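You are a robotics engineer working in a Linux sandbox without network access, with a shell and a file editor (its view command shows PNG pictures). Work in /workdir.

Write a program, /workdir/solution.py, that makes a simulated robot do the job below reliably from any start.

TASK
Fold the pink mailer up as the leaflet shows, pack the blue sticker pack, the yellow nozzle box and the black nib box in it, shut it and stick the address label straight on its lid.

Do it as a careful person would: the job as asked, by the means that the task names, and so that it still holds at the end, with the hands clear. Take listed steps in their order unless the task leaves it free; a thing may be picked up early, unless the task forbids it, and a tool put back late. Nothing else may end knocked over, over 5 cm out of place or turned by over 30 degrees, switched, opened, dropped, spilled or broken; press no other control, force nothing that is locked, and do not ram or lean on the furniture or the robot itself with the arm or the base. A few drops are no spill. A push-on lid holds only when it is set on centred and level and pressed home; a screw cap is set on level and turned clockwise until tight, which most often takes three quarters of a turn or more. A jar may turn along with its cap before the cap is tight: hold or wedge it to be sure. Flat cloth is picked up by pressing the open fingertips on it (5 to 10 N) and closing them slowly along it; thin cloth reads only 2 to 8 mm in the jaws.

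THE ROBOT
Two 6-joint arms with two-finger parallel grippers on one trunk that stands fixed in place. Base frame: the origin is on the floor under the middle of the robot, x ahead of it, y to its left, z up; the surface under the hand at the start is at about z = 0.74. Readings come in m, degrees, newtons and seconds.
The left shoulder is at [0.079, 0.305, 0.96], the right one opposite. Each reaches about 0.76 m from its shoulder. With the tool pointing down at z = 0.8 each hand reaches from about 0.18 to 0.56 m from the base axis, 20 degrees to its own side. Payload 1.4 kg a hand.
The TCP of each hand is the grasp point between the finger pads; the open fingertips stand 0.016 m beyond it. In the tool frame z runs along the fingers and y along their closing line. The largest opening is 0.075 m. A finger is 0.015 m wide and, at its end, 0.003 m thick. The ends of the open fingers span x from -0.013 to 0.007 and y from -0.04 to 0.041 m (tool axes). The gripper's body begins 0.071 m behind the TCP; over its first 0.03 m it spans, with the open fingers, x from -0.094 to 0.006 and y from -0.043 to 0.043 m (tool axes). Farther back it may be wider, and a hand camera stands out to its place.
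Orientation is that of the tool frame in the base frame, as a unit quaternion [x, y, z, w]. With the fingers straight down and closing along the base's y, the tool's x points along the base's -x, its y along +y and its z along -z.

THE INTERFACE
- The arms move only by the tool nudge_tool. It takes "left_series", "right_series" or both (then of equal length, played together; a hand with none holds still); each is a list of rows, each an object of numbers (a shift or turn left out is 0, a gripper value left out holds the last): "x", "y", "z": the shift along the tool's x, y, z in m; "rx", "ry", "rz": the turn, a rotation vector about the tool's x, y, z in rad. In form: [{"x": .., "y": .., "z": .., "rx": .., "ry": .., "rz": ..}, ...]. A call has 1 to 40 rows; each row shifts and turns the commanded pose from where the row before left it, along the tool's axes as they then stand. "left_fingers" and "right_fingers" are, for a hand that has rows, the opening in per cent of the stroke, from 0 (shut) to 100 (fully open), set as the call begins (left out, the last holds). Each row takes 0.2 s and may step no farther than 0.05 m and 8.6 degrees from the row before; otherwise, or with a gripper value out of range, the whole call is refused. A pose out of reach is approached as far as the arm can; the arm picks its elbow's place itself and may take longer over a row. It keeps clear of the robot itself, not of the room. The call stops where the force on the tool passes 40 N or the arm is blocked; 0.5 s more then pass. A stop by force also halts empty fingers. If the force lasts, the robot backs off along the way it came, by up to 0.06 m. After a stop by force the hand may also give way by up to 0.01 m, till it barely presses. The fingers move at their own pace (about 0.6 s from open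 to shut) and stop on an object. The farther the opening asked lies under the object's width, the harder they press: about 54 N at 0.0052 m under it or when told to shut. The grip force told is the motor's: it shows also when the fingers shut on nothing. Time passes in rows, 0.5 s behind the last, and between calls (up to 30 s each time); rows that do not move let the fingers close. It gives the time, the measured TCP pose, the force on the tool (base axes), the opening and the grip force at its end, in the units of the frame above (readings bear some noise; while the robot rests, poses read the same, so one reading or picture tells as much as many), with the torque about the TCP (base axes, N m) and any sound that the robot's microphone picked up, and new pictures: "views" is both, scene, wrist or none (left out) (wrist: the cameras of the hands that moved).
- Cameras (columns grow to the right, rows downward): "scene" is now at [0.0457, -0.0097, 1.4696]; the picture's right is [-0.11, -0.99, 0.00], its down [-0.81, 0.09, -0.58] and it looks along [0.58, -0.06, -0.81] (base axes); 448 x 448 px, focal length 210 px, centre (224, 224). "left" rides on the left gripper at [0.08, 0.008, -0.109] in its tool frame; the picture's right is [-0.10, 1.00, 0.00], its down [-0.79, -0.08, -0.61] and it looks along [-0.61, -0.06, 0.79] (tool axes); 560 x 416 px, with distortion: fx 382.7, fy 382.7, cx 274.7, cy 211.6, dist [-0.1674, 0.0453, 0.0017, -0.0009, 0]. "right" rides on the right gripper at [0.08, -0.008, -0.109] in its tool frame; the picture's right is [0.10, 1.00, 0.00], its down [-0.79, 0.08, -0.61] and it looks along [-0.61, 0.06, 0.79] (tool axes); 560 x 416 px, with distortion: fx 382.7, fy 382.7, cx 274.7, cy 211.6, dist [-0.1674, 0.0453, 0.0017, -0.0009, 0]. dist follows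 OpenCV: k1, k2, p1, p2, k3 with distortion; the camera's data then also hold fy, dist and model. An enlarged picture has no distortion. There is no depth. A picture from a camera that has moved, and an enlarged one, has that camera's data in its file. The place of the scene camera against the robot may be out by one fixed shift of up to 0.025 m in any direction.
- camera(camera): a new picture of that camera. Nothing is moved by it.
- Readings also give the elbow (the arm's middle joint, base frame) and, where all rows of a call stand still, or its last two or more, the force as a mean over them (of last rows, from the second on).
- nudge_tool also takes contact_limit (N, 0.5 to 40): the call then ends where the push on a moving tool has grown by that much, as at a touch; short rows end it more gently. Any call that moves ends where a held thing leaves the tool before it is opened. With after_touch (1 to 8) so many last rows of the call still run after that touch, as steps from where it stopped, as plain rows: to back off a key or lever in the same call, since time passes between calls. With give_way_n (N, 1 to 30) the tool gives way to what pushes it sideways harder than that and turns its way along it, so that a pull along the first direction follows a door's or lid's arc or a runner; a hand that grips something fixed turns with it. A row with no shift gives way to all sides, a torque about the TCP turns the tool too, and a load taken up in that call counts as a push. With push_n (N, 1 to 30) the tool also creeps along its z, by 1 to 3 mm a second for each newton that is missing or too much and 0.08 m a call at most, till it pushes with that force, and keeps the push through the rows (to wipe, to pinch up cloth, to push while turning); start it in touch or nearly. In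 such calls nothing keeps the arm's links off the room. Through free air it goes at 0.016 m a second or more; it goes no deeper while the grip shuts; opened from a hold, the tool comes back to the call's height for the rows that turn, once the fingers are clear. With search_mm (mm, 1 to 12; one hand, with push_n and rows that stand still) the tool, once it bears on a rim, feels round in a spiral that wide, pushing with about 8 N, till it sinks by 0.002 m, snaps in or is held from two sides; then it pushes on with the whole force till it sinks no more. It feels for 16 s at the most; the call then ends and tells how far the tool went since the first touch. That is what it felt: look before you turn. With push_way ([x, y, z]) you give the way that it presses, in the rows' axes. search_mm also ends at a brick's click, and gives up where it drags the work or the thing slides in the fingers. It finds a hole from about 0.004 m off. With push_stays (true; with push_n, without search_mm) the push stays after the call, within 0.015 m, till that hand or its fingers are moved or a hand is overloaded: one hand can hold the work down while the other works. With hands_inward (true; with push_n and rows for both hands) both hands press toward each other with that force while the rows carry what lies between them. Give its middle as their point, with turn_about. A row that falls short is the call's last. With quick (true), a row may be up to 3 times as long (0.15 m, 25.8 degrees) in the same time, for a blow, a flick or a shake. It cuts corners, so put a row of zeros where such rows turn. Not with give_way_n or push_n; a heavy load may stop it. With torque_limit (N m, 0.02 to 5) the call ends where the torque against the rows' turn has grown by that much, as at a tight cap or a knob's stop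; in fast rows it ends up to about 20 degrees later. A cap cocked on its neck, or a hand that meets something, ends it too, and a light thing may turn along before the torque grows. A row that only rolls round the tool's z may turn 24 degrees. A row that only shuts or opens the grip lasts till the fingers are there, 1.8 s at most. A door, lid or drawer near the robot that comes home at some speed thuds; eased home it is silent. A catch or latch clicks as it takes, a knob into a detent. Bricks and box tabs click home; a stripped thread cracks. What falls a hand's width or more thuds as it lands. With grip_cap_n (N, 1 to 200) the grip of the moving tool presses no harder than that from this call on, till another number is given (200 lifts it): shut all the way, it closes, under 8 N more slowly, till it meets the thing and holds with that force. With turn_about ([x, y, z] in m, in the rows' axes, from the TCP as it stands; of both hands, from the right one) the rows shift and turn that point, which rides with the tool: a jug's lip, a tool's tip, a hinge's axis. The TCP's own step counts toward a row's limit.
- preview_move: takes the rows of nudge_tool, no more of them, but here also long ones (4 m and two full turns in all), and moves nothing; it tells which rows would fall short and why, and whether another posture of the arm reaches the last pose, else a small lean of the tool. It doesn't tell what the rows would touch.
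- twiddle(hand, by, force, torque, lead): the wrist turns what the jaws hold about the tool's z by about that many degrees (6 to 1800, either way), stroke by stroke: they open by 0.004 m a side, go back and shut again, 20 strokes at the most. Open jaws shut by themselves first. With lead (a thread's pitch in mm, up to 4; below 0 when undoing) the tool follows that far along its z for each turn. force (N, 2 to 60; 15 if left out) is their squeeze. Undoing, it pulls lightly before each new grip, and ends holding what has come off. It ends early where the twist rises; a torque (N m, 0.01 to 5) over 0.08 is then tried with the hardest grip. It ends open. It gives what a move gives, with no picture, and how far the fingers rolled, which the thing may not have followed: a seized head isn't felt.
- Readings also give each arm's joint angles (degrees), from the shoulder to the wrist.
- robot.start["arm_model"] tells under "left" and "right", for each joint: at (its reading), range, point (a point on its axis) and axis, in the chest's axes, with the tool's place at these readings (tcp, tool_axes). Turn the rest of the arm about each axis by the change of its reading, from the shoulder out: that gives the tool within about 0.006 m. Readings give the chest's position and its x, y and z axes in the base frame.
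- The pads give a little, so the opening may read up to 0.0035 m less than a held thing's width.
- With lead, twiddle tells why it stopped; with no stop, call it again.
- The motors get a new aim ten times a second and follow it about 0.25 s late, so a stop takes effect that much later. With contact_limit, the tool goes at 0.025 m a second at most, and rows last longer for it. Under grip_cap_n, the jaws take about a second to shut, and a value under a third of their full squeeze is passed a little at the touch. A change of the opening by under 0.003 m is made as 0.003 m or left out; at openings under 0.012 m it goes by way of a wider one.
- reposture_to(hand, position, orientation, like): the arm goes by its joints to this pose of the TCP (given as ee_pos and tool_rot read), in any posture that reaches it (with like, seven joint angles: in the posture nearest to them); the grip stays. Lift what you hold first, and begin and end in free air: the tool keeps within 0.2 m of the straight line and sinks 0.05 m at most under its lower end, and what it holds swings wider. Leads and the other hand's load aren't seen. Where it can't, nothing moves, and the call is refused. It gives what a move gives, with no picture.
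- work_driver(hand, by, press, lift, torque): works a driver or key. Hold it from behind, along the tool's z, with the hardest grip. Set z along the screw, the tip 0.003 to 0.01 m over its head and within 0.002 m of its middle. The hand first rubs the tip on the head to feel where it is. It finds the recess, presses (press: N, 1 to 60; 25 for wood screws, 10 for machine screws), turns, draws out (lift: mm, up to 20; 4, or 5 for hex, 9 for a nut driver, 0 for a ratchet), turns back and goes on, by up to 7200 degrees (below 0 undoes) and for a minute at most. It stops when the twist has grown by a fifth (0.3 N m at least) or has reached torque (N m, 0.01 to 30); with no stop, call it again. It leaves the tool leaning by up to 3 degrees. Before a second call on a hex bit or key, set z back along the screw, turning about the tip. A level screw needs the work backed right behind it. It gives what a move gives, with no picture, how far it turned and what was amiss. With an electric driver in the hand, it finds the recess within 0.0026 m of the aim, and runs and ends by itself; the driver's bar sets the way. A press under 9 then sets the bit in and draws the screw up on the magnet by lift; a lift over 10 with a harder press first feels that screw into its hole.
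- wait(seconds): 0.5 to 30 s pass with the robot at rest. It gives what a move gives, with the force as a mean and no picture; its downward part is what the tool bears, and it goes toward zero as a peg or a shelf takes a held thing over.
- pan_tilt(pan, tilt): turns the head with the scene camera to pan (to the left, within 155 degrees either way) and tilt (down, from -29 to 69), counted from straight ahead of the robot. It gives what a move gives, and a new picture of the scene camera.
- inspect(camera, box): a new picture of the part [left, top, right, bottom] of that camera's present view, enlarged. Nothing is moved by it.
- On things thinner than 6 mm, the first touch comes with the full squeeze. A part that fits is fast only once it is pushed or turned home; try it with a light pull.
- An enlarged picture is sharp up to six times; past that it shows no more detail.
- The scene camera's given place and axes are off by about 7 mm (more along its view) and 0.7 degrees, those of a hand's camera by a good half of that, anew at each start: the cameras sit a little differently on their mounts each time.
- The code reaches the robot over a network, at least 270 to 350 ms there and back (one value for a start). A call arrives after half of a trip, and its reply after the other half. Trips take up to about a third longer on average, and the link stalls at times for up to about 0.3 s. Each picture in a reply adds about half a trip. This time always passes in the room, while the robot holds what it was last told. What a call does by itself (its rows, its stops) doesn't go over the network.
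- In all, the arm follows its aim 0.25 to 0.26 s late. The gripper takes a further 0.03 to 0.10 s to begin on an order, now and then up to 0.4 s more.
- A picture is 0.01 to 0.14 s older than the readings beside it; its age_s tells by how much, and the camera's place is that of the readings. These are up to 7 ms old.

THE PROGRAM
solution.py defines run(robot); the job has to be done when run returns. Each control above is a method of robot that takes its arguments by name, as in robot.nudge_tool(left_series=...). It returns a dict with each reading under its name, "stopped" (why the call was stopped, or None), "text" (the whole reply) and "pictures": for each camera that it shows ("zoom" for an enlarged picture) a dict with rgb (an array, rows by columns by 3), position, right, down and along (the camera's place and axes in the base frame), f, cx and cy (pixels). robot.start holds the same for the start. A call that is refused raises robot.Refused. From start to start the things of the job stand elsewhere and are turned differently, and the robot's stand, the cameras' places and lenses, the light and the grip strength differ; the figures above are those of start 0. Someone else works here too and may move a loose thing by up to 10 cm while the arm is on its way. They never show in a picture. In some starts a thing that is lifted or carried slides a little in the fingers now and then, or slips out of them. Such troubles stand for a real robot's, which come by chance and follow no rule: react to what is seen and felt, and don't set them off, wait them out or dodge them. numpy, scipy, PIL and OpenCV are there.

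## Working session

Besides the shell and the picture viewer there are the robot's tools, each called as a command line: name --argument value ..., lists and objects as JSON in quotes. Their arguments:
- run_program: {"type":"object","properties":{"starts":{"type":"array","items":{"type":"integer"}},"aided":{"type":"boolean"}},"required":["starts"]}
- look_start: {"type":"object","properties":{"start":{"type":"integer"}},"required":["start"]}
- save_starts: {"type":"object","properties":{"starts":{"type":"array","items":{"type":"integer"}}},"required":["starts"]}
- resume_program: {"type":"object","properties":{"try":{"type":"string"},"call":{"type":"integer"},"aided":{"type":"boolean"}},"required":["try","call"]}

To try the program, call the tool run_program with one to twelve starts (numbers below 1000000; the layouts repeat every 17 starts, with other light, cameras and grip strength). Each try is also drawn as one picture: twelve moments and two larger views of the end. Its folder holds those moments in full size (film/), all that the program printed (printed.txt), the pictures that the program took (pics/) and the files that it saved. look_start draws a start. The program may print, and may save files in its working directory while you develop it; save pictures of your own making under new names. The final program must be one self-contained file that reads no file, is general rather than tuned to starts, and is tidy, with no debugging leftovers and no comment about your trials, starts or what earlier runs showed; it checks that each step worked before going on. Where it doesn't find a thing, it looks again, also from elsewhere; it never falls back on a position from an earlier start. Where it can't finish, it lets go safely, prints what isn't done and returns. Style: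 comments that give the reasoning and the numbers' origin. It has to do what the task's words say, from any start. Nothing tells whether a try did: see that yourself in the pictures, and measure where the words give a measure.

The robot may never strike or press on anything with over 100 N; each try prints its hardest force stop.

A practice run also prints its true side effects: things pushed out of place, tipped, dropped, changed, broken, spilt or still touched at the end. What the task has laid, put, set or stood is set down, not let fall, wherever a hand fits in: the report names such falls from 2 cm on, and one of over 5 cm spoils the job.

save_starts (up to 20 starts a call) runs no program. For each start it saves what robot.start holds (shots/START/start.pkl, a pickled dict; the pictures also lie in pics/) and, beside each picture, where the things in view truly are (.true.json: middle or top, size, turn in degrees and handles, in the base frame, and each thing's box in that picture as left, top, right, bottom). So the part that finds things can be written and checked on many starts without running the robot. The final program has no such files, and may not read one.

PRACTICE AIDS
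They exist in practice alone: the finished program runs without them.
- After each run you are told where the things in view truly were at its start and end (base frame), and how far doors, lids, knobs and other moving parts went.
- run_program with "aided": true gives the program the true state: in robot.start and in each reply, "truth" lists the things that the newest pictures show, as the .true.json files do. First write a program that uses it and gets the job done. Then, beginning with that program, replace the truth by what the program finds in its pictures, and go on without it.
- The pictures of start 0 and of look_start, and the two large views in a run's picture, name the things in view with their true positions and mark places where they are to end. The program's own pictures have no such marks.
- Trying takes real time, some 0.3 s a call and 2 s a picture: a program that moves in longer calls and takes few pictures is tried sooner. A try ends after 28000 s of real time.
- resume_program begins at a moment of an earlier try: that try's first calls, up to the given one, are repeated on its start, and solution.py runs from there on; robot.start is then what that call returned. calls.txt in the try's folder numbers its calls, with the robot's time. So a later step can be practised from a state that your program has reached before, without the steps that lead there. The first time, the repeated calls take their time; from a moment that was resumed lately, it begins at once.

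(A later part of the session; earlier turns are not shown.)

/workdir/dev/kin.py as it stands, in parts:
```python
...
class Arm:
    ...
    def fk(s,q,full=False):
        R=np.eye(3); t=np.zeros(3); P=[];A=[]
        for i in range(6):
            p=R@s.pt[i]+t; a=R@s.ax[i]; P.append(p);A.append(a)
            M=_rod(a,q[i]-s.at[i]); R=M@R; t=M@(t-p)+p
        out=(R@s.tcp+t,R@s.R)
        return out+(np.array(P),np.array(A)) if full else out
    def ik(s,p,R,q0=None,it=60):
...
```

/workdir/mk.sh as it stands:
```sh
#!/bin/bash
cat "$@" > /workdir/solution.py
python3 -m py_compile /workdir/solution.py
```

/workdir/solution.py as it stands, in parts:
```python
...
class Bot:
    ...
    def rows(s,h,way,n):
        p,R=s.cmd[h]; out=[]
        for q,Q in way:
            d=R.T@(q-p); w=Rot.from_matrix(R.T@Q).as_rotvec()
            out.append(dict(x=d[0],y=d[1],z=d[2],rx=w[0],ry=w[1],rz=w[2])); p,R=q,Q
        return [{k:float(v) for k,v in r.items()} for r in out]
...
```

```bash
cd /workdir
cat > dev/lib2.py <<'EOF'
import numpy as np, os, pickle
from PIL import Image
from scipy.spatial.transform import Rotation as Rot
np.set_printoptions(precision=1, suppress=True, linewidth=200)
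START=int(os.getcwd().split('start')[-1].split('_')[0]) if 'start' in os.getcwd() else 0
_log=open('log.txt','w')
def print(*a,**k): _log.write(' '.join(str(x) for x in a)+'\n'); _log.flush()
KQ=np.array([270,430,270,18,18,11.])
U,V,Z=np.eye(3); O=np.zeros(3)
DOWN = np.array([[-1.,0,0],[0,1,0],[0,0,-1]])
def A3(*a): return np.array(a,float)
def rv(ax,d):
    ax=np.array(ax,float); return Rot.from_rotvec(ax/np.linalg.norm(ax)*np.radians(d)).as_matrix()
def rz(d): return rv(Z,d)
def sin(d): return np.sin(np.radians(d))
def cos(d): return np.cos(np.radians(d))
def tool(cam,*leans):
    """fingers down, camera toward cam; each lean (dir, deg) moves the wrist toward dir"""
    cam=np.array(cam,float); R=np.c_[cam,np.cross(-Z,cam),-Z]
    for d,a in leans: R=rv(np.cross(Z,d),a)@R
    return R
def thing(r,n):
    for t in r.get('truth',[]):
        if t['name']==n: return t
SH={'left ':'L','right ':'R','front ':'f','back ':'b','outer wall':'out','inner wall':'in','wall top':'top','lid wing':'wing'}
def angles(r):
    o={}
    for t in r.get('truth',[]):
        if 'now' in t:
            k=t['name'][12:]
            for a,c in SH.items(): k=k.replace(a,c)
            o[k]=t['now']
    return o
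class W:
    """waypoint: point x (mm, box frame) of the tool point o (mm, tool frame), orientation R, force F"""
    def __init__(s,x,R,F=O,o=(0,0,16)): s.x=np.array(x,float); s.R=R; s.F=np.array(F,float); s.o=np.array(o,float)
    def but(s,**k):
        d=dict(x=s.x,R=s.R,F=s.F,o=s.o); d.update(k); return W(**d)
def fin(R,d,gap):
    """tool point: inner tip edge of the finger on the side d"""
    return A3(0,np.sign(R[:,1]@d)*gap/2,16)
class X:
    def __init__(s,robot):
        s.r=robot; s.last=robot.start; s.A={h:Arm(robot.start,h) for h in ('left','right')}
        s.cmd={h:s.pose(h) for h in s.A}; s.w={}; s.n=0; s.calls=0; s.rec=[]; s.ang={}
        s.scene=None
        if 'scene' in robot.start.get('pictures',{}): s.scene=robot.start['pictures']['scene']
        if os.path.exists('/workdir/state/%d.pkl'%START) and robot.start['t']>1:
            S=pickle.load(open('/workdir/state/%d.pkl'%START,'rb')); s.cmd=S['cmd']; s.scene=S['scene']; s.calls=S['calls']
        s.locate()
    def pose(s,h): return np.array(s.last[h+'_ee_pos']), Rot.from_quat(s.last[h+'_tool_rot']).as_matrix()
    def locate(s):
        m=thing(s.last,'pink mailer')
        if m: s.c=np.array(m['centre']); s.c[2]=0.74; s.M=rz(m['yaw'])
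    def q(s,h): return np.radians(s.last[h+'_joint angles'])[[0,1,3,4,5,6]]
    def P(s,h,w):
        R=s.M@w.R; x=s.c+s.M@w.x/1000; p=x-R@w.o/1000
        if not w.F.any(): return p,R
        q,e=s.A[h].ik(p,R,s.q(h)); _,_,Pt,Ax=s.A[h].fk(q,True)
        if e>1e-3: print('  IK fail',h,round(e,4),np.degrees(q).round())
        p0,R0=s.A[h].fk(q); p1,R1=s.A[h].fk(q+np.cross(Ax,x-Pt)@(s.M@w.F)/KQ)
        return p+p1-p0,R1@R0.T@R
    def tip(s,h,o=None):
        if o is None: o=s.w[h].o if h in s.w else A3(0,0,16)
        p,R=s.pose(h); return s.M.T@(p+R@o/1000-s.c)*1000
    def here(s,h,o=None):
        if o is None: o=s.w[h].o if h in s.w else A3(0,0,16)
        return W(s.tip(h,o),s.M.T@s.pose(h)[1],O,o)
    def state(s):
        a=angles(s.last); s.ang.update(a); t=thing(s.last,'pink mailer'); o=' '.join(f'{k}={v:.0f}' for k,v in sorted(a.items()) if abs(v)>0.9)
        if t:
            d=s.M.T@(np.array(t['centre'])-s.c)*1000; y=(t['yaw']-np.degrees(np.arctan2(s.M[1,0],s.M[0,0]))+180)%360-180
            o+=f" | {d[0]:.0f},{d[1]:.0f},{d[2]-1.5:.0f} y{y:.0f} t{t['tilt']}"
        return o
    def st(s,tag,*hs):
        print(f"[{s.calls}] {tag}",*[f"{h[0]}{np.round(s.tip(h)).astype(int)}F{np.round(s.M.T@s.last[h+'_force']).astype(int)}g{s.last[h+'_finger_gap']*1000:.0f}" for h in hs],s.state())
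    def took(s,r):
        s.last=r; s.calls+=1
        s.rec.append(dict(cmd=dict(s.cmd),calls=s.calls,r={k:v for k,v in r.items() if k!='pictures'}))
        pickle.dump((s.rec,{k:v for k,v in s.scene.items() if k!='rgb'}),open('rec.pkl','wb'))
        return r
    def go(s,left=None,right=None,step=30,turn=8,hold=0,gap={},**kw):
        ways={h:(w if isinstance(w,list) else [w]) for h,w in (('left',left),('right',right)) if w is not None}
        m=max(len(w) for w in ways.values()); poses={h:[] for h in ways}; cur=dict(s.cmd)
        for i in range(m):
            tg={h:s.P(h,w[min(i,len(w)-1)]) for h,w in ways.items()}
            n=max(1,*[int(np.ceil(max(np.linalg.norm(tg[h][0]-cur[h][0])*1000/step,np.degrees(Rot.from_matrix(cur[h][1].T@tg[h][1]).magnitude())/turn))) for h in ways])
            for h in ways:
                p,R=cur[h]; w=Rot.from_matrix(R.T@tg[h][1]).as_rotvec()
                poses[h]+=[(p+(tg[h][0]-p)*k/n,R@Rot.from_rotvec(w*k/n).as_matrix()) for k in range(1,n+1)]
            cur.update(tg)
        for h in ways: poses[h]+=[poses[h][-1]]*hold; s.w[h]=ways[h][-1]
        n=len(poses[h])
        for a in range(0,n,40):
            args=dict(kw)
            if a+40<n: args.pop('views',None)
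            for h in ways:
                p,R=s.cmd[h]; rows=[]
                for q,Q in poses[h][a:a+40]:
                    rows.append(dict(zip(('x','y','z','rx','ry','rz'),map(float,np.r_[R.T@(q-p),Rot.from_matrix(R.T@Q).as_rotvec()])))); p,R=q,Q
                args[h+'_series']=rows; s.cmd[h]=(p,R)
                if h in gap: args[h+'_fingers']=float(gap[h]/0.75)
            s.last=s.r.nudge_tool(**args)
            for l in s.last['text'].split('\n'):
                if not l.startswith(('left_','right_','chest','head','t:','left joints','right joints')) and 'stops so far' not in l and l.strip(): print('  !!',l[:260])
                for h in ways:
                    if l.startswith(h+' hand out of reach'): s.cmd[h]=s.pose(h)
            if s.last['stopped']:
                for h in ways: s.cmd[h]=s.pose(h)
            s.took(s.last)
            if s.last['stopped']: break
        return s.last
    def mv(s,h,w,gap=None,**k): return s.go(**{h:w},gap={} if gap is None else {h:gap},**k)
    def save(s,n,rgb): s.n+=1; Image.fromarray(rgb).save('v_%02d_%s.png'%(s.n,n))
    def Wp(s,n,h):
        s.took(s.r.camera(camera=h)); s.save(n,s.last['pictures'][h]['rgb'])
    def S(s,n,x=(0,0,30),half=0.2):
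        sc=s.scene; d=s.c+s.M@np.array(x)/1000-sc['position']; z=d@sc['along']
        c=np.array([sc['cx']+sc['f']*(d@sc['right'])/z,sc['cy']+sc['f']*(d@sc['down'])/z]); w=half*sc['f']/z
        r=s.took(s.r.inspect(camera='scene',box=[int(max(0,c[0]-w)),int(max(0,c[1]-w)),int(min(448,c[0]+w)),int(min(448,c[1]+w))]))
        s.save(n,r['pictures']['zoom']['rgb']); print(f'[{s.calls}] S',n,s.state())
    def press(s,h,x,R,N=25,o=(0,0,16),z=3):
        s.mv(h,W((x[0],x[1],25),R,o=o)); s.mv(h,W((x[0],x[1],z+3),R,o=o),step=8,hold=1); s.mv(h,W((x[0],x[1],z),R,(0,0,-N),o),step=3,hold=1)
EOF
cat > res.py <<'EOF'
#!/usr/bin/env python3
# res.py RUN CALL : store the state of a try after that call, for resume_program
import sys,pickle,os
run,call=sys.argv[1],int(sys.argv[2])
rec,scene=pickle.load(open(f'/workdir/runs/{run}/rec.pkl','rb'))
e=[r for r in rec if r['calls']==call][0]
os.makedirs('/workdir/state',exist_ok=True)
d={k:v for k,v in e.items() if k!='r'}; d['scene']=scene
pickle.dump(d,open('/workdir/state/%d.pkl'%int(run.split('start')[-1].split('_')[0]),'wb')); print('t',e['r']['t'])
EOF
chmod +x res.py
cat > dev/e6.py <<'EOF'
def flift(b,h,hh,E,d,L,R,gap,N,top,Hf):
    """friction lift of edge E, inward d; holder hh gets feed-forward Hf*N against"""
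    E=A3(*E,0); o=fin(R,-d,gap); H=b.w[hh]
    b.mv(h,W(E-9*d+25*Z,R,o=o),gap=gap); b.mv(h,W(E-8*d+1*Z,R,-8*Z,o),step=5,hold=1); b.st('touch',h,hh); z0=b.tip(h)[2]+0.3
    b.mv(h,W(E+2*d+z0*Z,R,4*d-1.0*Z,o),step=3,hold=1); b.st('edge',h); e=b.tip(h); e[2]=z0
    def both(t,n=N):
        return W(e+L*(1-cos(t))*d+L*sin(t)*Z,R,(n*cos(t)+min(t/10,3)*sin(t))*d+(-n*sin(t)+min(t/10,3)*cos(t)-0.5)*Z,o), H.but(F=H.F-Hf*n*cos(t)*d)
    a,c=both(0); b.go(**{h:a,hh:c},step=5,hold=1); b.st('pre',h,hh)
    for t in range(0,top,15):
        ws=[both(t+k) for k in (3,6,9,12,15)]
        b.go(**{h:[w[0] for w in ws],hh:[w[1] for w in ws]}); b.st(t+15,h,hh)
    return e,o
def run(robot):
    b=X(robot); k=(START//17)%5; h='left'; hh='right'
    b.go(left=W((-200,-50,200),tool(-V)),right=W((250,-50,200),tool(-V)),gap={'left':75,'right':0})
    if k==0:   # front wall, direct
        b.press(hh,(-35,20),tool(-V,(U,30),(V,12)),24); b.st('hold',hh)
        R=tool(-U,(-V,12),(-U,12)); b.mv(h,W((-60,-130,120),R))
        e,o=flift(b,h,hh,(-40,-135),V,71,R,48,18,75,0.6)
        b.S('up',(0,-60,30))
        b.mv(h,W((-40,-150,80),R,o=o),step=10,hold=2); b.st('rel',h)
        for dv in (5,22,40,60):
            b.mv(h,W((-40,-150,80),R,o=o)); b.mv(h,W((-40,-140,25),R,o=o),gap=48); b.mv(h,[W((-40,-105,45),R,o=o),W((-40,-64+dv,42),R,4*V,o)],step=8,hold=2); b.st('push',h,hh)
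            b.mv(h,W((-40,-130,42),R,o=o),step=15,hold=2); b.st('rel',h)
        b.S('end',(0,-60,30))
    elif k==1: # ear limits
        b.press(hh,(50,-95),tool(-V,(U,20)),20); b.st('hold',hh)
        R=tool(-V,(-U,12)); e,o=flift(b,h,hh,(-159.5,-95),U,60,R,48,9,75,0.3)
        b.mv(h,W((-175,-95,75),R,o=o),step=10,hold=2); b.st('rel',h)
        for du,z in ((0,35),(20,35),(35,30),(45,18),(50,8)):
            b.mv(h,W((-165,-95,20),R,o=o),gap=75); o2=fin(R,-U,75); b.mv(h,[W((-125,-95,35),R,o=o2),W((-100+min(du,20),-95,35),R,2*U,o2),W((-100+du,-95,z),R,2*U,o2)],step=8,hold=2); b.st('push',h,hh)
            b.mv(h,[W((-105,-95,z+10),R,o=o2),W((-150,-95,35),R,o=o2)],step=15,hold=2); b.st('rel',h)
        b.S('end',(-100,-60,30))
    elif k==2: # side wall
        b.press(hh,(20,0),tool(-V,(U,20)),24); b.st('hold',hh)
        R=tool(-V,(-U,12)); e,o=flift(b,h,hh,(-249.4,0),U,72,R,48,13,90,0.4)
        b.S('up',(-150,0,30))
        b.mv(h,W((-260,0,95),R,o=o),step=10,hold=2); b.st('rel',h)
        b.S('end',(-150,0,30))
    elif k==3: # pinch and rock
        b.mv(hh,W((250,-50,200),tool(-V))); E=A3(-40,-135,0)
        R=tool(-U,(-V,10)); o=fin(R,-V,75); b.mv(h,W((-60,-130,120),R))
        b.mv(h,W(E-9*V+25*Z,R,o=o)); b.mv(h,W(E-8*V+Z,R,-8*Z,o),step=5,hold=1); b.st('touch',h); z0=b.tip(h)[2]+0.3
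        b.mv(h,W(E+6*V+z0*Z,R,2*V-1.0*Z,o),step=3,hold=1); b.st('edge',h); e=b.tip(h); e[2]=z0
        for t in (8,6,4,2,0,-2,-4,-6):
            R=tool(-U,(-V,t)); m=e+37.5*V+max(37.5*sin(t),3-37.5*sin(t))*Z
            b.mv(h,W(m,R,-18*Z),step=3,hold=1); b.st(f'tilt {t}',h); print('    z out',b.tip(h,o)[2].round(2),'in',b.tip(h,fin(R,V,75))[2].round(2),'read tilt',np.degrees(np.arcsin((b.M.T@b.pose(h)[1])[1,2])).round(1))
        R=tool(-U,(-V,2)); b.mv(h,W(e+37.5*V+1.5*Z,R,-22*Z),step=3,hold=1); b.Wp('both',h)
        b.mv(h,b.w[h],gap=0,hold=8,grip_cap_n=12); b.st('squeeze',h)
        oi=fin(R,V,b.last[h+'_finger_gap']*1000); p=b.tip(h,oi); p[2]=z0+3
        for t in range(0,60,15):
            b.mv(h,[W(p,tool(-U,(V,t+j-2)),-24*Z,oi) for j in (3,6,9,12,15)]); b.st(t+15,h)
        b.S('up',(0,-60,30))
        b.mv(h,b.w[h].but(F=O),gap=75,hold=4); b.st('rel',h)
    else:      # back wall by the ear's top edge
        h,hh='right','left'
        b.go(left=W((0,-50,200),tool(-V)),right=W((250,50,200),tool(-V)),gap={'left':0,'right':75})
        b.press(hh,(128,-25),tool(-V,(-U,30),(-V,8)),24); b.st('hold',hh)
        R=tool(U,(V,12),(U,12)); b.mv(h,W((150,130,120),R))
        e,o=flift(b,h,hh,(130,131),-V,67,R,48,18,60,0.6)
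        b.S('up',(100,100,30))
        b.mv(h,b.here(h).but(x=b.tip(h)+60*U+10*Z),step=10,hold=2); b.st('rel',h)
        b.S('end',(100,100,30))
EOF
./mk.sh dev/kin.py dev/lib2.py dev/e6.py; python3 -c "import ast;ast.parse(open('solution.py').read())"
```

```text
(no output)
```

run_program --starts '[14,31,48,65,82]' --aided true

```text
start 14: the program ran to its end; ended at 80 s after 33 calls; force stops 0; side effects: mo box is still touched; picture: runs/015_start14/film.png
truly, at the start (base frame, m): pink mailer middle [0.415, 0.064, 0.741], turned -97.0 degrees; blue sticker pack middle [0.549, -0.402, 0.756], turned 63.0 degrees; pink mailer inside top [0.419, 0.063, 0.743], turned -97.0 degrees; yellow nozzle box middle [0.473, -0.364, 0.756], turned 63.0 degrees; black nib box middle [0.624, -0.441, 0.756], turned 63.0 degrees; address label middle [0.474, 0.411, 0.815], turned -117.0 degrees; label feeder middle [0.508, 0.394, 0.777], turned -117.0 degrees; pink mailer left inner wall middle [0.442, 0.278, 0.741], turned to 0.0 degrees (shut 90.0, open 0.0); pink mailer left front ear middle [0.334, 0.204, 0.741], turned to -0.0 degrees (shut 90.0, open 0.0); pink mailer left wall top middle [0.437, 0.24, 0.741], turned to 0.0 degrees (shut 90.0, open 0.0); pink mailer left outer wall middle [0.432, 0.202, 0.741], turned to 0.0 degrees (shut 90.0, open 0.0); order goods board middle [0.549, -0.402, 0.744], turned 63.0 degrees; pink mailer left back ear middle [0.529, 0.179, 0.741], turned to 0.0 degrees (shut 90.0, open 0.0); pink mailer front wall middle [0.317, 0.076, 0.741], turned to 0.0 degrees (shut 90.0, open 0.0)
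truly, at the end (base frame, m): pink mailer middle [0.414, 0.065, 0.741], turned -97.0 degrees; blue sticker pack middle [0.549, -0.402, 0.756], turned 63.0 degrees; pink mailer inside top [0.418, 0.065, 0.743], turned -97.0 degrees; yellow nozzle box middle [0.473, -0.364, 0.756], turned 63.0 degrees; black nib box middle [0.624, -0.441, 0.756], turned 63.0 degrees; address label middle [0.474, 0.411, 0.815], turned -117.0 degrees; pink mailer front wall middle [0.315, 0.077, 0.742], turned to 0.0 degrees (shut 90.0, open 0.0); pink mailer back wall middle [0.513, 0.053, 0.741], turned to 0.0 degrees (shut 90.0, open 0.0); pink mailer left front ear middle [0.332, 0.205, 0.742], turned to 0.0 degrees (shut 90.0, open 0.0); pink mailer left outer wall middle [0.431, 0.203, 0.742], turned to 0.0 degrees (shut 90.0, open 0.0); pink mailer left back ear middle [0.527, 0.181, 0.742], turned to 0.0 degrees (shut 90.0, open 0.0); pink mailer left wall top middle [0.435, 0.242, 0.742], turned to -0.0 degrees (shut 90.0, open 0.0); pink mailer right outer wall middle [0.397, -0.073, 0.742], turned to 0.0 degrees (shut 90.0, open 0.0); pink mailer right back ear middle [0.495, -0.075, 0.742], turned to 0.0 degrees (shut 90.0, open 0.0); pink mailer lid middle [0.61, 0.041, 0.742], turned to -0.0 degrees (shut 90.0, open 0.0); pink mailer right front ear middle [0.3, -0.051, 0.742], turned to -0.0 degrees (shut 90.0, open 0.0)
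truly, parts that move: pink mailer left inner wall turns from 90 (shut) to 0 (open) degrees: 0 at the start, 0 to 0 on the way, -0 at the end; pink mailer left front ear turns from 90 (shut) to 0 (open) degrees: -0 at the start, -0 to -0 on the way, 0 at the end; pink mailer left wall top turns from 90 (shut) to 0 (open) degrees: 0 at the start, 0 to 0 on the way, -0 at the end; pink mailer left outer wall turns from 90 (shut) to 0 (open) degrees: 0 at the start, 0 to 0 on the way, 0 at the end; pink mailer left back ear turns from 90 (shut) to 0 (open) degrees: 0 at the start, 0 to 0 on the way, 0 at the end; pink mailer front wall turns from 90 (shut) to 0 (open) degrees: 0 at the start, 0 to 0 on the way, 0 at the end; pink mailer right inner wall turns from 90 (shut) to 0 (open) degrees: 0 at the start, 0 to 0 on the way, 0 at the end; pink mailer right wall top turns from 90 (shut) to 0 (open) degrees: 0 at the start, 0 to 0 on the way, 0 at the end

start 31: the program ran to its end; ended at 75 s after 30 calls; force stops 0; side effects: mo box front is still touched; picture: runs/015_start31/film.png
truly, at the start (base frame, m): pink mailer middle [0.415, 0.064, 0.741], turned -97.0 degrees; blue sticker pack middle [0.549, -0.402, 0.756], turned 63.0 degrees; pink mailer inside top [0.419, 0.063, 0.743], turned -97.0 degrees; yellow nozzle box middle [0.473, -0.364, 0.756], turned 63.0 degrees; black nib box middle [0.624, -0.441, 0.756], turned 63.0 degrees; address label middle [0.474, 0.411, 0.815], turned -117.0 degrees; pink mailer front wall middle [0.317, 0.076, 0.741], turned to 0.0 degrees (shut 90.0, open 0.0); pink mailer left front ear middle [0.334, 0.204, 0.741], turned to -0.0 degrees (shut 90.0, open 0.0); pink mailer right front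 ear middle [0.302, -0.052, 0.741], turned to -0.0 degrees (shut 90.0, open 0.0); pink mailer left outer wall middle [0.432, 0.202, 0.741], turned to 0.0 degrees (shut 90.0, open 0.0); pink mailer left wall top middle [0.437, 0.24, 0.741], turned to 0.0 degrees (shut 90.0, open 0.0); pink mailer right outer wall middle [0.398, -0.074, 0.741], turned to 0.0 degrees (shut 90.0, open 0.0); pink mailer back wall middle [0.514, 0.051, 0.741], turned to -0.0 degrees (shut 90.0, open 0.0); pink mailer left inner wall middle [0.442, 0.278, 0.741], turned to 0.0 degrees (shut 90.0, open 0.0); pink mailer right wall top middle [0.393, -0.113, 0.741], turned to 0.0 degrees (shut 90.0, open 0.0); pink mailer left back ear middle [0.529, 0.179, 0.741], turned to 0.0 degrees (shut 90.0, open 0.0)
truly, at the end (base frame, m): pink mailer middle [0.415, 0.064, 0.742], turned -97.0 degrees; pink mailer inside top [0.419, 0.063, 0.743], turned -97.0 degrees; address label middle [0.474, 0.411, 0.815], turned -117.0 degrees; pink mailer left front ear middle [0.33, 0.173, 0.77], turned to 94.2 degrees (shut 90.0, open 0.0); pink mailer front wall middle [0.317, 0.076, 0.741], turned to 0.0 degrees (shut 90.0, open 0.0); pink mailer right front ear middle [0.302, -0.052, 0.741], turned to 0.0 degrees (shut 90.0, open 0.0); pink mailer left outer wall middle [0.432, 0.202, 0.742], turned to 0.0 degrees (shut 90.0, open 0.0); pink mailer right outer wall middle [0.398, -0.074, 0.742], turned to 0.0 degrees (shut 90.0, open 0.0); pink mailer left wall top middle [0.437, 0.24, 0.742], turned to -0.0 degrees (shut 90.0, open 0.0); pink mailer right wall top middle [0.393, -0.113, 0.742], turned to -0.0 degrees (shut 90.0, open 0.0); pink mailer left inner wall middle [0.442, 0.278, 0.742],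 turned to -0.0 degrees (shut 90.0, open 0.0); pink mailer right inner wall middle [0.389, -0.151, 0.742], turned to -0.0 degrees (shut 90.0, open 0.0); pink mailer back wall middle [0.514, 0.052, 0.742], turned to -0.0 degrees (shut 90.0, open 0.0); pink mailer right back ear middle [0.497, -0.076, 0.742], turned to -0.0 degrees (shut 90.0, open 0.0); pink mailer left back ear middle [0.528, 0.18, 0.742], turned to -0.0 degrees (shut 90.0, open 0.0); label feeder middle [0.508, 0.394, 0.777], turned -117.0 degrees
truly, parts that move: pink mailer front wall turns from 90 (shut) to 0 (open) degrees: 0 at the start, 0 to 0 on the way, 0 at the end; pink mailer left front ear turns from 90 (shut) to 0 (open) degrees: -0 at the start, -0 to 172 on the way, 94.2 at the end; pink mailer right front ear turns from 90 (shut) to 0 (open) degrees: -0 at the start, -0 to -0 on the way, 0 at the end; pink mailer left outer wall turns from 90 (shut) to 0 (open) degrees: 0 at the start, 0 to 0 on the way, 0 at the end; pink mailer left wall top turns from 90 (shut) to 0 (open) degrees: 0 at the start, 0 to 0 on the way, -0 at the end; pink mailer right outer wall turns from 90 (shut) to 0 (open) degrees: 0 at the start, 0 to 0 on the way, 0 at the end; pink mailer back wall turns from 90 (shut) to 0 (open) degrees: -0 at the start, -0 to -0 on the way, -0 at the end; pink mailer left inner wall turns from 90 (shut) to 0 (open) degrees: 0 at the start, 0 to 0 on the way, -0 at the end

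start 48: the program ran to its end; ended at 37 s after 17 calls; force stops 1, the hardest at 46 N; side effects: mo box is still touched; picture: runs/015_start48/film.png
truly, at the start (base frame, m): pink mailer middle [0.415, 0.064, 0.741], turned -97.0 degrees; blue sticker pack middle [0.549, -0.402, 0.756], turned 63.0 degrees; pink mailer inside top [0.419, 0.063, 0.743], turned -97.0 degrees; yellow nozzle box middle [0.473, -0.364, 0.756], turned 63.0 degrees; black nib box middle [0.624, -0.441, 0.756], turned 63.0 degrees; address label middle [0.474, 0.411, 0.815], turned -117.0 degrees; pink mailer front wall middle [0.317, 0.076, 0.741], turned to 0.0 degrees (shut 90.0, open 0.0); pink mailer left front ear middle [0.334, 0.204, 0.741], turned to -0.0 degrees (shut 90.0, open 0.0); pink mailer right front ear middle [0.302, -0.052, 0.741], turned to -0.0 degrees (shut 90.0, open 0.0); pink mailer left outer wall middle [0.432, 0.202, 0.741], turned to 0.0 degrees (shut 90.0, open 0.0); pink mailer right outer wall middle [0.398, -0.074, 0.741], turned to 0.0 degrees (shut 90.0, open 0.0); pink mailer back wall middle [0.514, 0.051, 0.741], turned to -0.0 degrees (shut 90.0, open 0.0); pink mailer left wall top middle [0.437, 0.24, 0.741], turned to 0.0 degrees (shut 90.0, open 0.0); pink mailer right wall top middle [0.393, -0.113, 0.741], turned to 0.0 degrees (shut 90.0, open 0.0); pink mailer left back ear middle [0.529, 0.179, 0.741], turned to 0.0 degrees (shut 90.0, open 0.0); pink mailer right back ear middle [0.497, -0.076, 0.741], turned to 0.0 degrees (shut 90.0, open 0.0)
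truly, at the end (base frame, m): pink mailer middle [0.416, 0.067, 0.741], turned -97.0 degrees; pink mailer inside top [0.419, 0.067, 0.743], turned -97.0 degrees; address label middle [0.474, 0.411, 0.815], turned -117.0 degrees; pink mailer back wall middle [0.514, 0.055, 0.741], turned to -0.0 degrees (shut 90.0, open 0.0); pink mailer front wall middle [0.317, 0.08, 0.742], turned to 0.0 degrees (shut 90.0, open 0.0); pink mailer left inner wall middle [0.443, 0.282, 0.742], turned to -0.0 degrees (shut 90.0, open 0.0); pink mailer right outer wall middle [0.398, -0.071, 0.741], turned to 0.0 degrees (shut 90.0, open 0.0); pink mailer left wall top middle [0.438, 0.244, 0.742], turned to -0.0 degrees (shut 90.0, open 0.0); label feeder middle [0.508, 0.394, 0.777], turned -117.0 degrees; pink mailer right back ear middle [0.497, -0.073, 0.742], turned to 0.0 degrees (shut 90.0, open 0.0); pink mailer right front ear middle [0.302, -0.048, 0.742], turned to 0.0 degrees (shut 90.0, open 0.0); pink mailer left outer wall middle [0.433, 0.205, 0.742], turned to 0.0 degrees (shut 90.0, open 0.0); pink mailer right wall top middle [0.393, -0.109, 0.742], turned to -0.0 degrees (shut 90.0, open 0.0); pink mailer left back ear middle [0.529, 0.183, 0.742], turned to 0.0 degrees (shut 90.0, open 0.0); pink mailer left front ear middle [0.334, 0.208, 0.742], turned to 0.0 degrees (shut 90.0, open 0.0); pink mailer right inner wall middle [0.388, -0.147, 0.742], turned to -0.0 degrees (shut 90.0, open 0.0)
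truly, parts that move: pink mailer front wall turns from 90 (shut) to 0 (open) degrees: 0 at the start, 0 to 0 on the way, 0 at the end; pink mailer left front ear turns from 90 (shut) to 0 (open) degrees: -0 at the start, -0 to -0 on the way, 0 at the end; pink mailer right front ear turns from 90 (shut) to 0 (open) degrees: -0 at the start, -0 to -0 on the way, 0 at the end; pink mailer left outer wall turns from 90 (shut) to 0 (open) degrees: 0 at the start, 0 to 0 on the way, 0 at the end; pink mailer right outer wall turns from 90 (shut) to 0 (open) degrees: 0 at the start, 0 to 0 on the way, 0 at the end; pink mailer back wall turns from 90 (shut) to 0 (open) degrees: -0 at the start, -0 to -0 on the way, -0 at the end; pink mailer left wall top turns from 90 (shut) to 0 (open) degrees: 0 at the start, 0 to 0 on the way, -0 at the end; pink mailer right wall top turns from 90 (shut) to 0 (open) degrees: 0 at the start, 0 to 0 on the way, -0 at the end

start 65: the program crashed; ended at 29 s after 16 calls; force stops 0; side effects: mo box front is still touched; picture: runs/015_start65/film.png
truly, at the start (base frame, m): pink mailer middle [0.415, 0.064, 0.741], turned -97.0 degrees; blue sticker pack middle [0.549, -0.402, 0.756], turned 63.0 degrees; pink mailer inside top [0.419, 0.063, 0.743], turned -97.0 degrees; yellow nozzle box middle [0.473, -0.364, 0.756], turned 63.0 degrees; black nib box middle [0.624, -0.441, 0.756], turned 63.0 degrees; address label middle [0.474, 0.411, 0.815], turned -117.0 degrees; label feeder middle [0.508, 0.394, 0.777], turned -117.0 degrees; pink mailer left inner wall middle [0.442, 0.278, 0.741], turned to 0.0 degrees (shut 90.0, open 0.0); pink mailer left front ear middle [0.334, 0.204, 0.741], turned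 to -0.0 degrees (shut 90.0, open 0.0); pink mailer left wall top middle [0.437, 0.24, 0.741], turned to 0.0 degrees (shut 90.0, open 0.0); pink mailer left outer wall middle [0.432, 0.202, 0.741], turned to 0.0 degrees (shut 90.0, open 0.0); order goods board middle [0.549, -0.402, 0.744], turned 63.0 degrees; pink mailer left back ear middle [0.529, 0.179, 0.741], turned to 0.0 degrees (shut 90.0, open 0.0); pink mailer front wall middle [0.317, 0.076, 0.741], turned to 0.0 degrees (shut 90.0, open 0.0)
truly, at the end (base frame, m): pink mailer middle [0.415, 0.064, 0.742], turned -97.0 degrees; blue sticker pack middle [0.549, -0.402, 0.756], turned 63.0 degrees; pink mailer inside top [0.419, 0.063, 0.743], turned -97.0 degrees; yellow nozzle box middle [0.473, -0.364, 0.756], turned 63.0 degrees; black nib box middle [0.624, -0.441, 0.756], turned 63.0 degrees; pink mailer front wall middle [0.317, 0.076, 0.741], turned to 0.0 degrees (shut 90.0, open 0.0); pink mailer left front ear middle [0.334, 0.204, 0.741], turned to 0.0 degrees (shut 90.0, open 0.0); pink mailer left outer wall middle [0.432, 0.202, 0.742], turned to 0.0 degrees (shut 90.0, open 0.0); pink mailer right front ear middle [0.302, -0.052, 0.742], turned to 0.0 degrees (shut 90.0, open 0.0); pink mailer left inner wall middle [0.442, 0.278, 0.742], turned to -0.0 degrees (shut 90.0, open 0.0); pink mailer right outer wall middle [0.398, -0.074, 0.742], turned to 0.0 degrees (shut 90.0, open 0.0); pink mailer back wall middle [0.514, 0.051, 0.742], turned to -0.0 degrees (shut 90.0, open 0.0); pink mailer right inner wall middle [0.389, -0.151, 0.742], turned to -0.0 degrees (shut 90.0, open 0.0); pink mailer left back ear middle [0.529, 0.179, 0.742], turned to -0.0 degrees (shut 90.0, open 0.0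); pink mailer right wall top middle [0.393, -0.113, 0.742], turned to -0.0 degrees (shut 90.0, open 0.0); pink mailer right back ear middle [0.497, -0.076, 0.742], turned to -0.0 degrees (shut 90.0, open 0.0)
truly, parts that move: pink mailer left inner wall turns from 90 (shut) to 0 (open) degrees: 0 at the start, 0 to 0 on the way, -0 at the end; pink mailer left front ear turns from 90 (shut) to 0 (open) degrees: -0 at the start, -0 to -0 on the way, 0 at the end; pink mailer left wall top turns from 90 (shut) to 0 (open) degrees: 0 at the start, 0 to 0 on the way, -0 at the end; pink mailer left outer wall turns from 90 (shut) to 0 (open) degrees: 0 at the start, 0 to 0 on the way, 0 at the end; pink mailer left back ear turns from 90 (shut) to 0 (open) degrees: 0 at the start, 0 to 0 on the way, -0 at the end; pink mailer front wall turns from 90 (shut) to 0 (open) degrees: 0 at the start, 0 to 0 on the way, 0 at the end; pink mailer right inner wall turns from 90 (shut) to 0 (open) degrees: 0 at the start, 0 to 0 on the way, -0 at the end; pink mailer right wall top turns from 90 (shut) to 0 (open) degrees: 0 at the start, 0 to 0 on the way, -0 at the end
Traceback (most recent call last):
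  File "solution.py", line 203, in run
    b.mv(h,b.w[h],gap=0,hold=8,grip_cap_n=12); b.st('squeeze',h)
    ~~~~^^^^^^^^^^^^^^^^^^^^^^^^^^^^^^^^^^^^^
  File "solution.py", line 144, in mv
    def mv(s,h,w,gap=None,**k): return s.go(**{h:w},gap={} if gap is None else {h:gap},**k)
                                       ~~~~^^^^^^^^^^^^^^^^^^^^^^^^^^^^^^^^^^^^^^^^^^^^^^^^
  File "solution.py", line 117, in go
    tg={h:s.P(h,w[min(i,len(w)-1)]) for h,w in ways.items()}
          ~~~^^^^^^^^^^^^^^^^^^^^^^
  File "solution.py", line 90, in P
    q,e=s.A[h].ik(p,R,s.q(h)); _,_,Pt,Ax=s.A[h].fk(q,True)
                      ~~~^^^
  File "solution.py", line 86, in q
    def q(s,h): return np.radians(s.last[h+'_joint angles'])[[0,1,3,4,5,6]]
                                  ~~~~~~^^^^^^^^^^^^^^^^^^^
KeyError: 'left_joint angles'

start 82: the program crashed; ended at 30 s after 15 calls; force stops 0; side effects: mo box right side is still touched; picture: runs/015_start82/film.png
truly, at the start (base frame, m): pink mailer middle [0.415, 0.064, 0.741], turned -97.0 degrees; blue sticker pack middle [0.549, -0.402, 0.756], turned 63.0 degrees; pink mailer inside top [0.419, 0.063, 0.743], turned -97.0 degrees; yellow nozzle box middle [0.473, -0.364, 0.756], turned 63.0 degrees; black nib box middle [0.624, -0.441, 0.756], turned 63.0 degrees; address label middle [0.474, 0.411, 0.815], turned -117.0 degrees; label feeder middle [0.508, 0.394, 0.777], turned -117.0 degrees; pink mailer left inner wall middle [0.442, 0.278, 0.741], turned to 0.0 degrees (shut 90.0, open 0.0); pink mailer left front ear middle [0.334, 0.204, 0.741], turned to -0.0 degrees (shut 90.0, open 0.0); pink mailer left wall top middle [0.437, 0.24, 0.741], turned to 0.0 degrees (shut 90.0, open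 0.0); pink mailer left outer wall middle [0.432, 0.202, 0.741], turned to 0.0 degrees (shut 90.0, open 0.0); pink mailer left back ear middle [0.529, 0.179, 0.741], turned to 0.0 degrees (shut 90.0, open 0.0); pink mailer front wall middle [0.317, 0.076, 0.741], turned to 0.0 degrees (shut 90.0, open 0.0); order goods board middle [0.549, -0.402, 0.744], turned 63.0 degrees
truly, at the end (base frame, m): pink mailer middle [0.415, 0.064, 0.741], turned -97.0 degrees; blue sticker pack middle [0.549, -0.402, 0.756], turned 63.0 degrees; pink mailer inside top [0.419, 0.063, 0.743], turned -97.0 degrees; yellow nozzle box middle [0.473, -0.364, 0.756], turned 63.0 degrees; black nib box middle [0.624, -0.441, 0.756], turned 63.0 degrees; address label middle [0.474, 0.411, 0.815], turned -117.0 degrees; pink mailer right outer wall middle [0.398, -0.074, 0.741], turned to -0.0 degrees (shut 90.0, open 0.0); pink mailer right back ear middle [0.497, -0.076, 0.741], turned to 0.0 degrees (shut 90.0, open 0.0); pink mailer right wall top middle [0.393, -0.113, 0.741], turned to 0.1 degrees (shut 90.0, open 0.0); pink mailer right front ear middle [0.302, -0.052, 0.742], turned to 0.0 degrees (shut 90.0, open 0.0); pink mailer right inner wall middle [0.389, -0.151, 0.742], turned to -0.0 degrees (shut 90.0, open 0.0); pink mailer right lid wing middle [0.597, -0.079, 0.741], turned to 0.0 degrees (shut 90.0, open 0.0); pink mailer front wall middle [0.317, 0.076, 0.742], turned to 0.0 degrees (shut 90.0, open 0.0); pink mailer back wall middle [0.514, 0.051, 0.742], turned to -0.0 degrees (shut 90.0, open 0.0); pink mailer lid middle [0.611, 0.039, 0.742], turned to -0.0 degrees (shut 90.0, open 0.0); pink mailer left front ear middle [0.334, 0.203, 0.742], turned to -0.0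 degrees (shut 90.0, open 0.0)
truly, parts that move: pink mailer left inner wall turns from 90 (shut) to 0 (open) degrees: 0 at the start, 0 to 0 on the way, 0 at the end; pink mailer left front ear turns from 90 (shut) to 0 (open) degrees: -0 at the start, -0 to -0 on the way, -0 at the end; pink mailer left wall top turns from 90 (shut) to 0 (open) degrees: 0 at the start, 0 to 0 on the way, 0 at the end; pink mailer left outer wall turns from 90 (shut) to 0 (open) degrees: 0 at the start, 0 to 0 on the way, 0 at the end; pink mailer left back ear turns from 90 (shut) to 0 (open) degrees: 0 at the start, 0 to 0 on the way, 0 at the end; pink mailer front wall turns from 90 (shut) to 0 (open) degrees: 0 at the start, 0 to 0 on the way, 0 at the end; pink mailer right inner wall turns from 90 (shut) to 0 (open) degrees: 0 at the start, 0 to 0 on the way, -0 at the end; pink mailer right wall top turns from 90 (shut) to 0 (open) degrees: 0 at the start, 0 to 0.1 on the way, 0.1 at the end
Traceback (most recent call last):
  File "solution.py", line 216, in run
    b.mv(h,b.here(h).but(x=b.tip(h)+60*U+10*Z),step=10,hold=2); b.st('rel',h)
           ~~~~~~^^^
  File "solution.py", line 99, in here
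    return W(s.tip(h,o),s.M.T@s.pose(h)[1],O,o)
             ~~~~~^^^^^
  File "solution.py", line 96, in tip
    p,R=s.pose(h); return s.M.T@(p+R@o/1000-s.c)*1000
        ~~~~~~^^^
  File "solution.py", line 82, in pose
    def pose(s,h): return np.array(s.last[h+'_ee_pos']), Rot.from_quat(s.last[h+'_tool_rot']).as_matrix()
                                   ~~~~~~^^^^^^^^^^^^^
KeyError: 'right_ee_pos'
```

```bash
cd /workdir; for r in runs/015*; do echo $r; cat $r/log.txt; done; cat runs/015_start82/calls.txt | cut -c1-150 | tail -8
```

```text
runs/015_start14
[4] hold r[-31  18   2]F[ 4  1 24]g0  | 0,0,-0 y0 t0
[7] touch l[ -44 -150    2]F[-1 -3 12]g48 r[-31  18   2]F[ 4  0 24]g0  | 0,0,-0 y0 t0
[8] edge l[ -38 -131    2]F[ 0 -2  2]g48  | 0,0,-0 y0 t0
[9] pre l[-25 -71  21]F[ 0 -1 -2]g48 r[-32  13   2]F[ 6  9 25]g0  | 0,0,-0 y0 t0
[10] 15 l[-30 -78  34]F[-1 -2 -5]g48 r[-32  12   2]F[ 3 11 24]g0  | -1,-1,-0 y0 t0
[11] 30 l[-35 -83  46]F[ 2 -1 -5]g48 r[-32  12   2]F[ 6  8 24]g0  | -1,-1,-0 y0 t0
[12] 45 l[-29 -63  64]F[0 0 0]g48 r[-31  13   2]F[ 4  9 23]g0  | -1,-1,-0 y0 t0
[13] 60 l[-33 -62  70]F[ 0 -3  0]g48 r[-31  14   2]F[ 6  3 24]g0  | -1,-1,-0 y0 t0
[14] 75 l[-38 -63  69]F[-1 -3  0]g48 r[-32  15   2]F[ 2  6 25]g0  | -1,-1,-0 y0 t0
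[15] S up  | -1,-1,-0 y0 t0
[16] rel l[ -40 -150   80]F[ 1  2 -1]g48  | -1,-1,-0 y0 t0
[19] push l[-38 -48  46]F[-3 -5  1]g48 r[-31  15   2]F[ 5  3 24]g0  | -1,-1,-0 y0 t0
[20] rel l[ -40 -131   41]F[ 1  3 -1]g48  | -1,-1,-0 y0 t0
[23] push l[-40 -31  46]F[-2 -3  1]g48 r[-32  15   2]F[ 5  3 23]g0  | -1,-1,-0 y0 t0
[24] rel l[ -42 -130   40]F[ 1  2 -1]g48  | -1,-1,-0 y0 t0
[27] push l[-41 -20  45]F[-3 -7  3]g48 r[-32  15   2]F[ 5  5 23]g0  | -1,-1,-0 y0 t0
[28] rel l[ -41 -131   41]F[1 3 0]g48  | -1,-1,-0 y0 t0
  !! left hand out of reach, approached as far as the arm can: row 21 (row 21: the arm would meet the other arm; short by 0.007 m and 0.0 degrees)
[31] push l[-42 -20  43]F[ -3 -10   2]g48 r[-32  14   2]F[ 4  6 22]g0  | -1,-1,-0 y0 t0
[32] rel l[ -30 -105   36]F[2 3 0]g48  | -1,-1,-0 y0 t0
[33] S end  | -1,-1,-0 y0 t0
runs/015_start31
[4] hold r[ 53 -96   3]F[ 2  1 23]g0  | 0,0,1 y0 t0
[6] touch l[-169  -94   -1]F[ 0 -3  4]g48 r[ 53 -96   3]F[ 2  1 24]g0  | 0,0,1 y0 t0
[7] edge l[-157  -95   -1]F[-3  1  2]g48  | 0,0,1 y0 t0
[8] pre l[-156  -95   -1]F[-7  1  2]g49 r[ 52 -96   4]F[ 4  3 23]g0  | 0,0,1 y0 t0
[9] 15 l[-154  -94   13]F[-6  0 -3]g48 r[ 52 -96   4]F[ 2  3 23]g0 Lfear=13 | 0,0,1 y0 t0
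[10] 30 l[-148  -94   29]F[-8  3  0]g49 r[ 52 -96   4]F[ 4  1 24]g0 Lfear=29 | 0,0,1 y0 t0
[11] 45 l[-140  -94   40]F[-7  0  2]g48 r[ 52 -96   4]F[ 3  2 23]g0 Lfear=43 | 0,0,1 y0 t0
[12] 60 l[-129  -94   50]F[-6  0  6]g48 r[ 52 -96   4]F[ 4  0 23]g0 Lfear=57 | 0,0,1 y0 t0
[13] 75 l[-115  -94   57]F[-4  3  9]g48 r[ 52 -96   4]F[ 4  1 23]g0 Lfear=73 | 0,0,1 y0 t0
[14] rel l[-174  -96   74]F[ 0  0 -2]g48 Lfear=35 | 0,0,1 y0 t0
[16] push l[-100  -95   35]F[-1  1  0]g75 r[ 52 -96   4]F[ 4  1 23]g0 Lfear=88 | 0,0,1 y0 t0
[17] rel l[-151  -96   36]F[0 0 1]g75 Lfear=44 | 0,0,1 y0 t0
[19] push l[-80 -95  35]F[-2 -2  1]g75 r[ 52 -96   4]F[ 3  1 24]g0 Lfear=119 | 0,0,1 y0 t0
[20] rel l[-150  -97   35]F[0 1 0]g75 Lfear=62 | 0,0,1 y0 t0
[22] push l[-63 -96  30]F[-2 -2  1]g75 r[ 52 -96   4]F[ 4  2 24]g0 Lfear=141 | 0,0,1 y0 t0
[23] rel l[-150  -96   35]F[1 0 0]g75 Lfear=73 | 0,0,1 y0 t0
[25] push l[-52 -96  18]F[-2 -2  1]g75 r[ 52 -96   4]F[ 4  2 22]g0 Lfear=161 | 0,0,1 y0 t0
[26] rel l[-149  -96   35]F[ 1  2 -1]g75 Lfear=85 | 0,0,1 y0 t0
[28] push l[-45 -96  10]F[-3 -2  3]g75 r[ 52 -96   4]F[ 4  1 25]g0 Lfear=172 | 0,0,1 y0 t0
[29] rel l[-147  -95   34]F[ 0  1 -1]g75 Lfear=94 | 0,0,1 y0 t0
[30] S end Lfear=94 | 0,0,1 y0 t0
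runs/015_start48
[4] hold r[23 -1  2]F[ 1  0 23]g0  | 0,0,-0 y0 t0
  !! stopped in row 7 (left hand): the force on the tool passed its limit at 46 N (the readings are from after the stop); the commanded pose is now the measured one
[6] touch l[-255  -10   33]F[ 2 -2 14]g48 r[18  0  7]F[ 2 -1  2]g0  | -1,-0,1 y0 t0
[7] edge l[-238   -1   26]F[-1  3 -1]g48  | -1,-0,-0 y0 t0
[8] pre l[-206   -5   30]F[ 0  0 -1]g48 r[9 4 8]F[0 1 2]g0  | -5,0,1 y0 t0
[9] 15 l[-203   -4   47]F[-1  5 -2]g48 r[9 4 8]F[-2  3  1]g0  | -5,0,-0 y0 t0
[10] 30 l[-197   -3   62]F[0 1 0]g48 r[9 4 8]F[ 2 -2  1]g0  | -5,0,-0 y0 t0
[11] 45 l[-190   -2   75]F[ 0  0 -1]g48 r[9 3 8]F[-3  2  0]g0  | -5,0,-0 y0 t0
[12] 60 l[-181    1   84]F[ 0 -5 -2]g48 r[10  4  8]F[-3  4  0]g0  | -5,0,-0 y0 t0
[13] 75 l[-171    2   89]F[-1 -2 -1]g48 r[13  4  8]F[-1  0  1]g0  | -4,1,-0 y0 t0
[14] 90 l[-162    2   90]F[-1  3 -1]g48 r[15  3  7]F[ 3 -4  5]g0  | -3,1,-0 y0 t0
[15] S up  | -3,1,-0 y0 t0
[16] rel l[-260    2   89]F[ 2 -3  0]g48  | -3,1,-0 y0 t0
[17] S end  | -3,1,-0 y0 t0
runs/015_start65
[5] touch l[ -39 -146    1]F[-1 -2 13]g75  | 0,0,-0 y0 t0
[6] edge l[ -40 -144    1]F[ 5 -4  7]g75  | 0,0,-0 y0 t0
[7] tilt 8 l[ -39 -110    5]F[ 3  2 19]g74  | 0,0,-0 y0 t0
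    z out -0.02 in 9.06 read tilt 7.0
[8] tilt 6 l[ -39 -110    4]F[ 1  1 16]g75  | 0,0,-0 y0 t0
    z out 0.14 in 7.2 read tilt 5.4
[9] tilt 4 l[ -39 -110    2]F[ 2  0 18]g75  | 0,0,-0 y0 t0
    z out -0.03 in 4.28 read tilt 3.3
[10] tilt 2 l[ -39 -109    1]F[ 2 -3 17]g75  | 0,0,-0 y0 t0
    z out 0.13 in 2.08 read tilt 1.5
[11] tilt 0 l[ -39 -110    3]F[ 1 -4 15]g75  | 0,0,1 y0 t0
    z out 2.91 in 2.29 read tilt -0.5
[12] tilt -2 l[ -39 -109    4]F[ 1 -4 15]g75  | 0,0,1 y0 t0
    z out 4.84 in 2.18 read tilt -2.0
[13] tilt -4 l[ -39 -109    5]F[ 0 -4 15]g75  | 0,0,1 y0 t0
    z out 7.91 in 2.38 read tilt -4.2
[14] tilt -6 l[ -39 -109    6]F[ 1 -5 17]g74  | 0,0,1 y0 t0
    z out 10.49 in 2.3 read tilt -6.3
runs/015_start82
[5] hold l[124 -29   0]F[-2  1 21]g0  | 0,0,-0 y0 t0
  !! right hand out of reach, approached as far as the arm can: row 7 (row 7: joint 4 at its end (1 is at the shoulder); short by 0.007 m and 4.0 degrees)
  !! right hand out of reach, approached as far as the arm can: row 5 (row 5: joint 4 at its end (1 is at the shoulder); short by 0.024 m and 7.0 degrees)
  IK fail right 0.0077 [ 24.  80.  23.  80.  74. -61.]
  !! right hand out of reach, approached as far as the arm can: row 9 (row 9: joint 4 at its end (1 is at the shoulder); short by 0.005 m and 1.0 degrees)
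[8] touch r[146 130  27]F[1 0 1]g48 l[124 -29   0]F[-2  1 22]g0  | 0,0,-0 y0 t0
  IK fail right 0.003 [ 25.  82.  14.  87.  74. -60.]
  !! right hand out of reach, approached as far as the arm can: row 7 (row 7: the arm would meet the other arm; short by 0.003 m and 1.0 degrees)
[9] edge r[139 124  28]F[ 1 -2  0]g48  | 0,0,-0 y0 t0
  !! right hand out of reach, approached as far as the arm can: row 2 (row 2: the arm would meet the other arm; short by 0.003 m and 1.0 degrees)
[10] pre r[145 113  28]F[-2  3 -1]g48 l[125 -28   1]F[-1  1 19]g0  | 0,0,-0 y0 t0
  !! right hand out of reach, approached as far as the arm can: row 1 (row 1: the arm would meet the other arm; short by 0.028 m and 6.0 degrees)
[11] 15 r[145 112  28]F[-2  4  0]g48 l[124 -28   1]F[-2 -2 21]g0  | 0,0,-0 y0 t0
  !! right hand out of reach, approached as far as the arm can: row 1 (row 1: the arm would meet the other arm; short by 0.021 m and 4.0 degrees)
[12] 30 r[145 112  28]F[-2  3  0]g48 l[124 -28   1]F[-3 -3 21]g0  | 0,0,-0 y0 t0
  !! right hand out of reach, approached as far as the arm can: row 1 (row 1: the arm would meet the other arm; short by 0.024 m and 4.0 degrees)
[13] 45 r[145 112  28]F[-2  2  0]g48 l[124 -28   1]F[-2 -2 21]g0  | 0,0,-0 y0 t0
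  !! right hand out of reach, approached as far as the arm can: row 1 (row 1: the arm would meet the other arm; short by 0.026 m and 3.0 degrees)
[14] 60 r[145 112  28]F[-1  3  0]g48 l[125 -28   0]F[-3 -1 21]g0  | 0,0,-0 y0 t0
[15] S up  | 0,0,-0 y0 t0
8 21.2 s nudge_tool
9 23.5 s nudge_tool
10 24.8 s nudge_tool
11 25.9 s nudge_tool
12 27.1 s nudge_tool
13 28.2 s nudge_tool
14 29.3 s nudge_tool
15 29.7 s inspect
```

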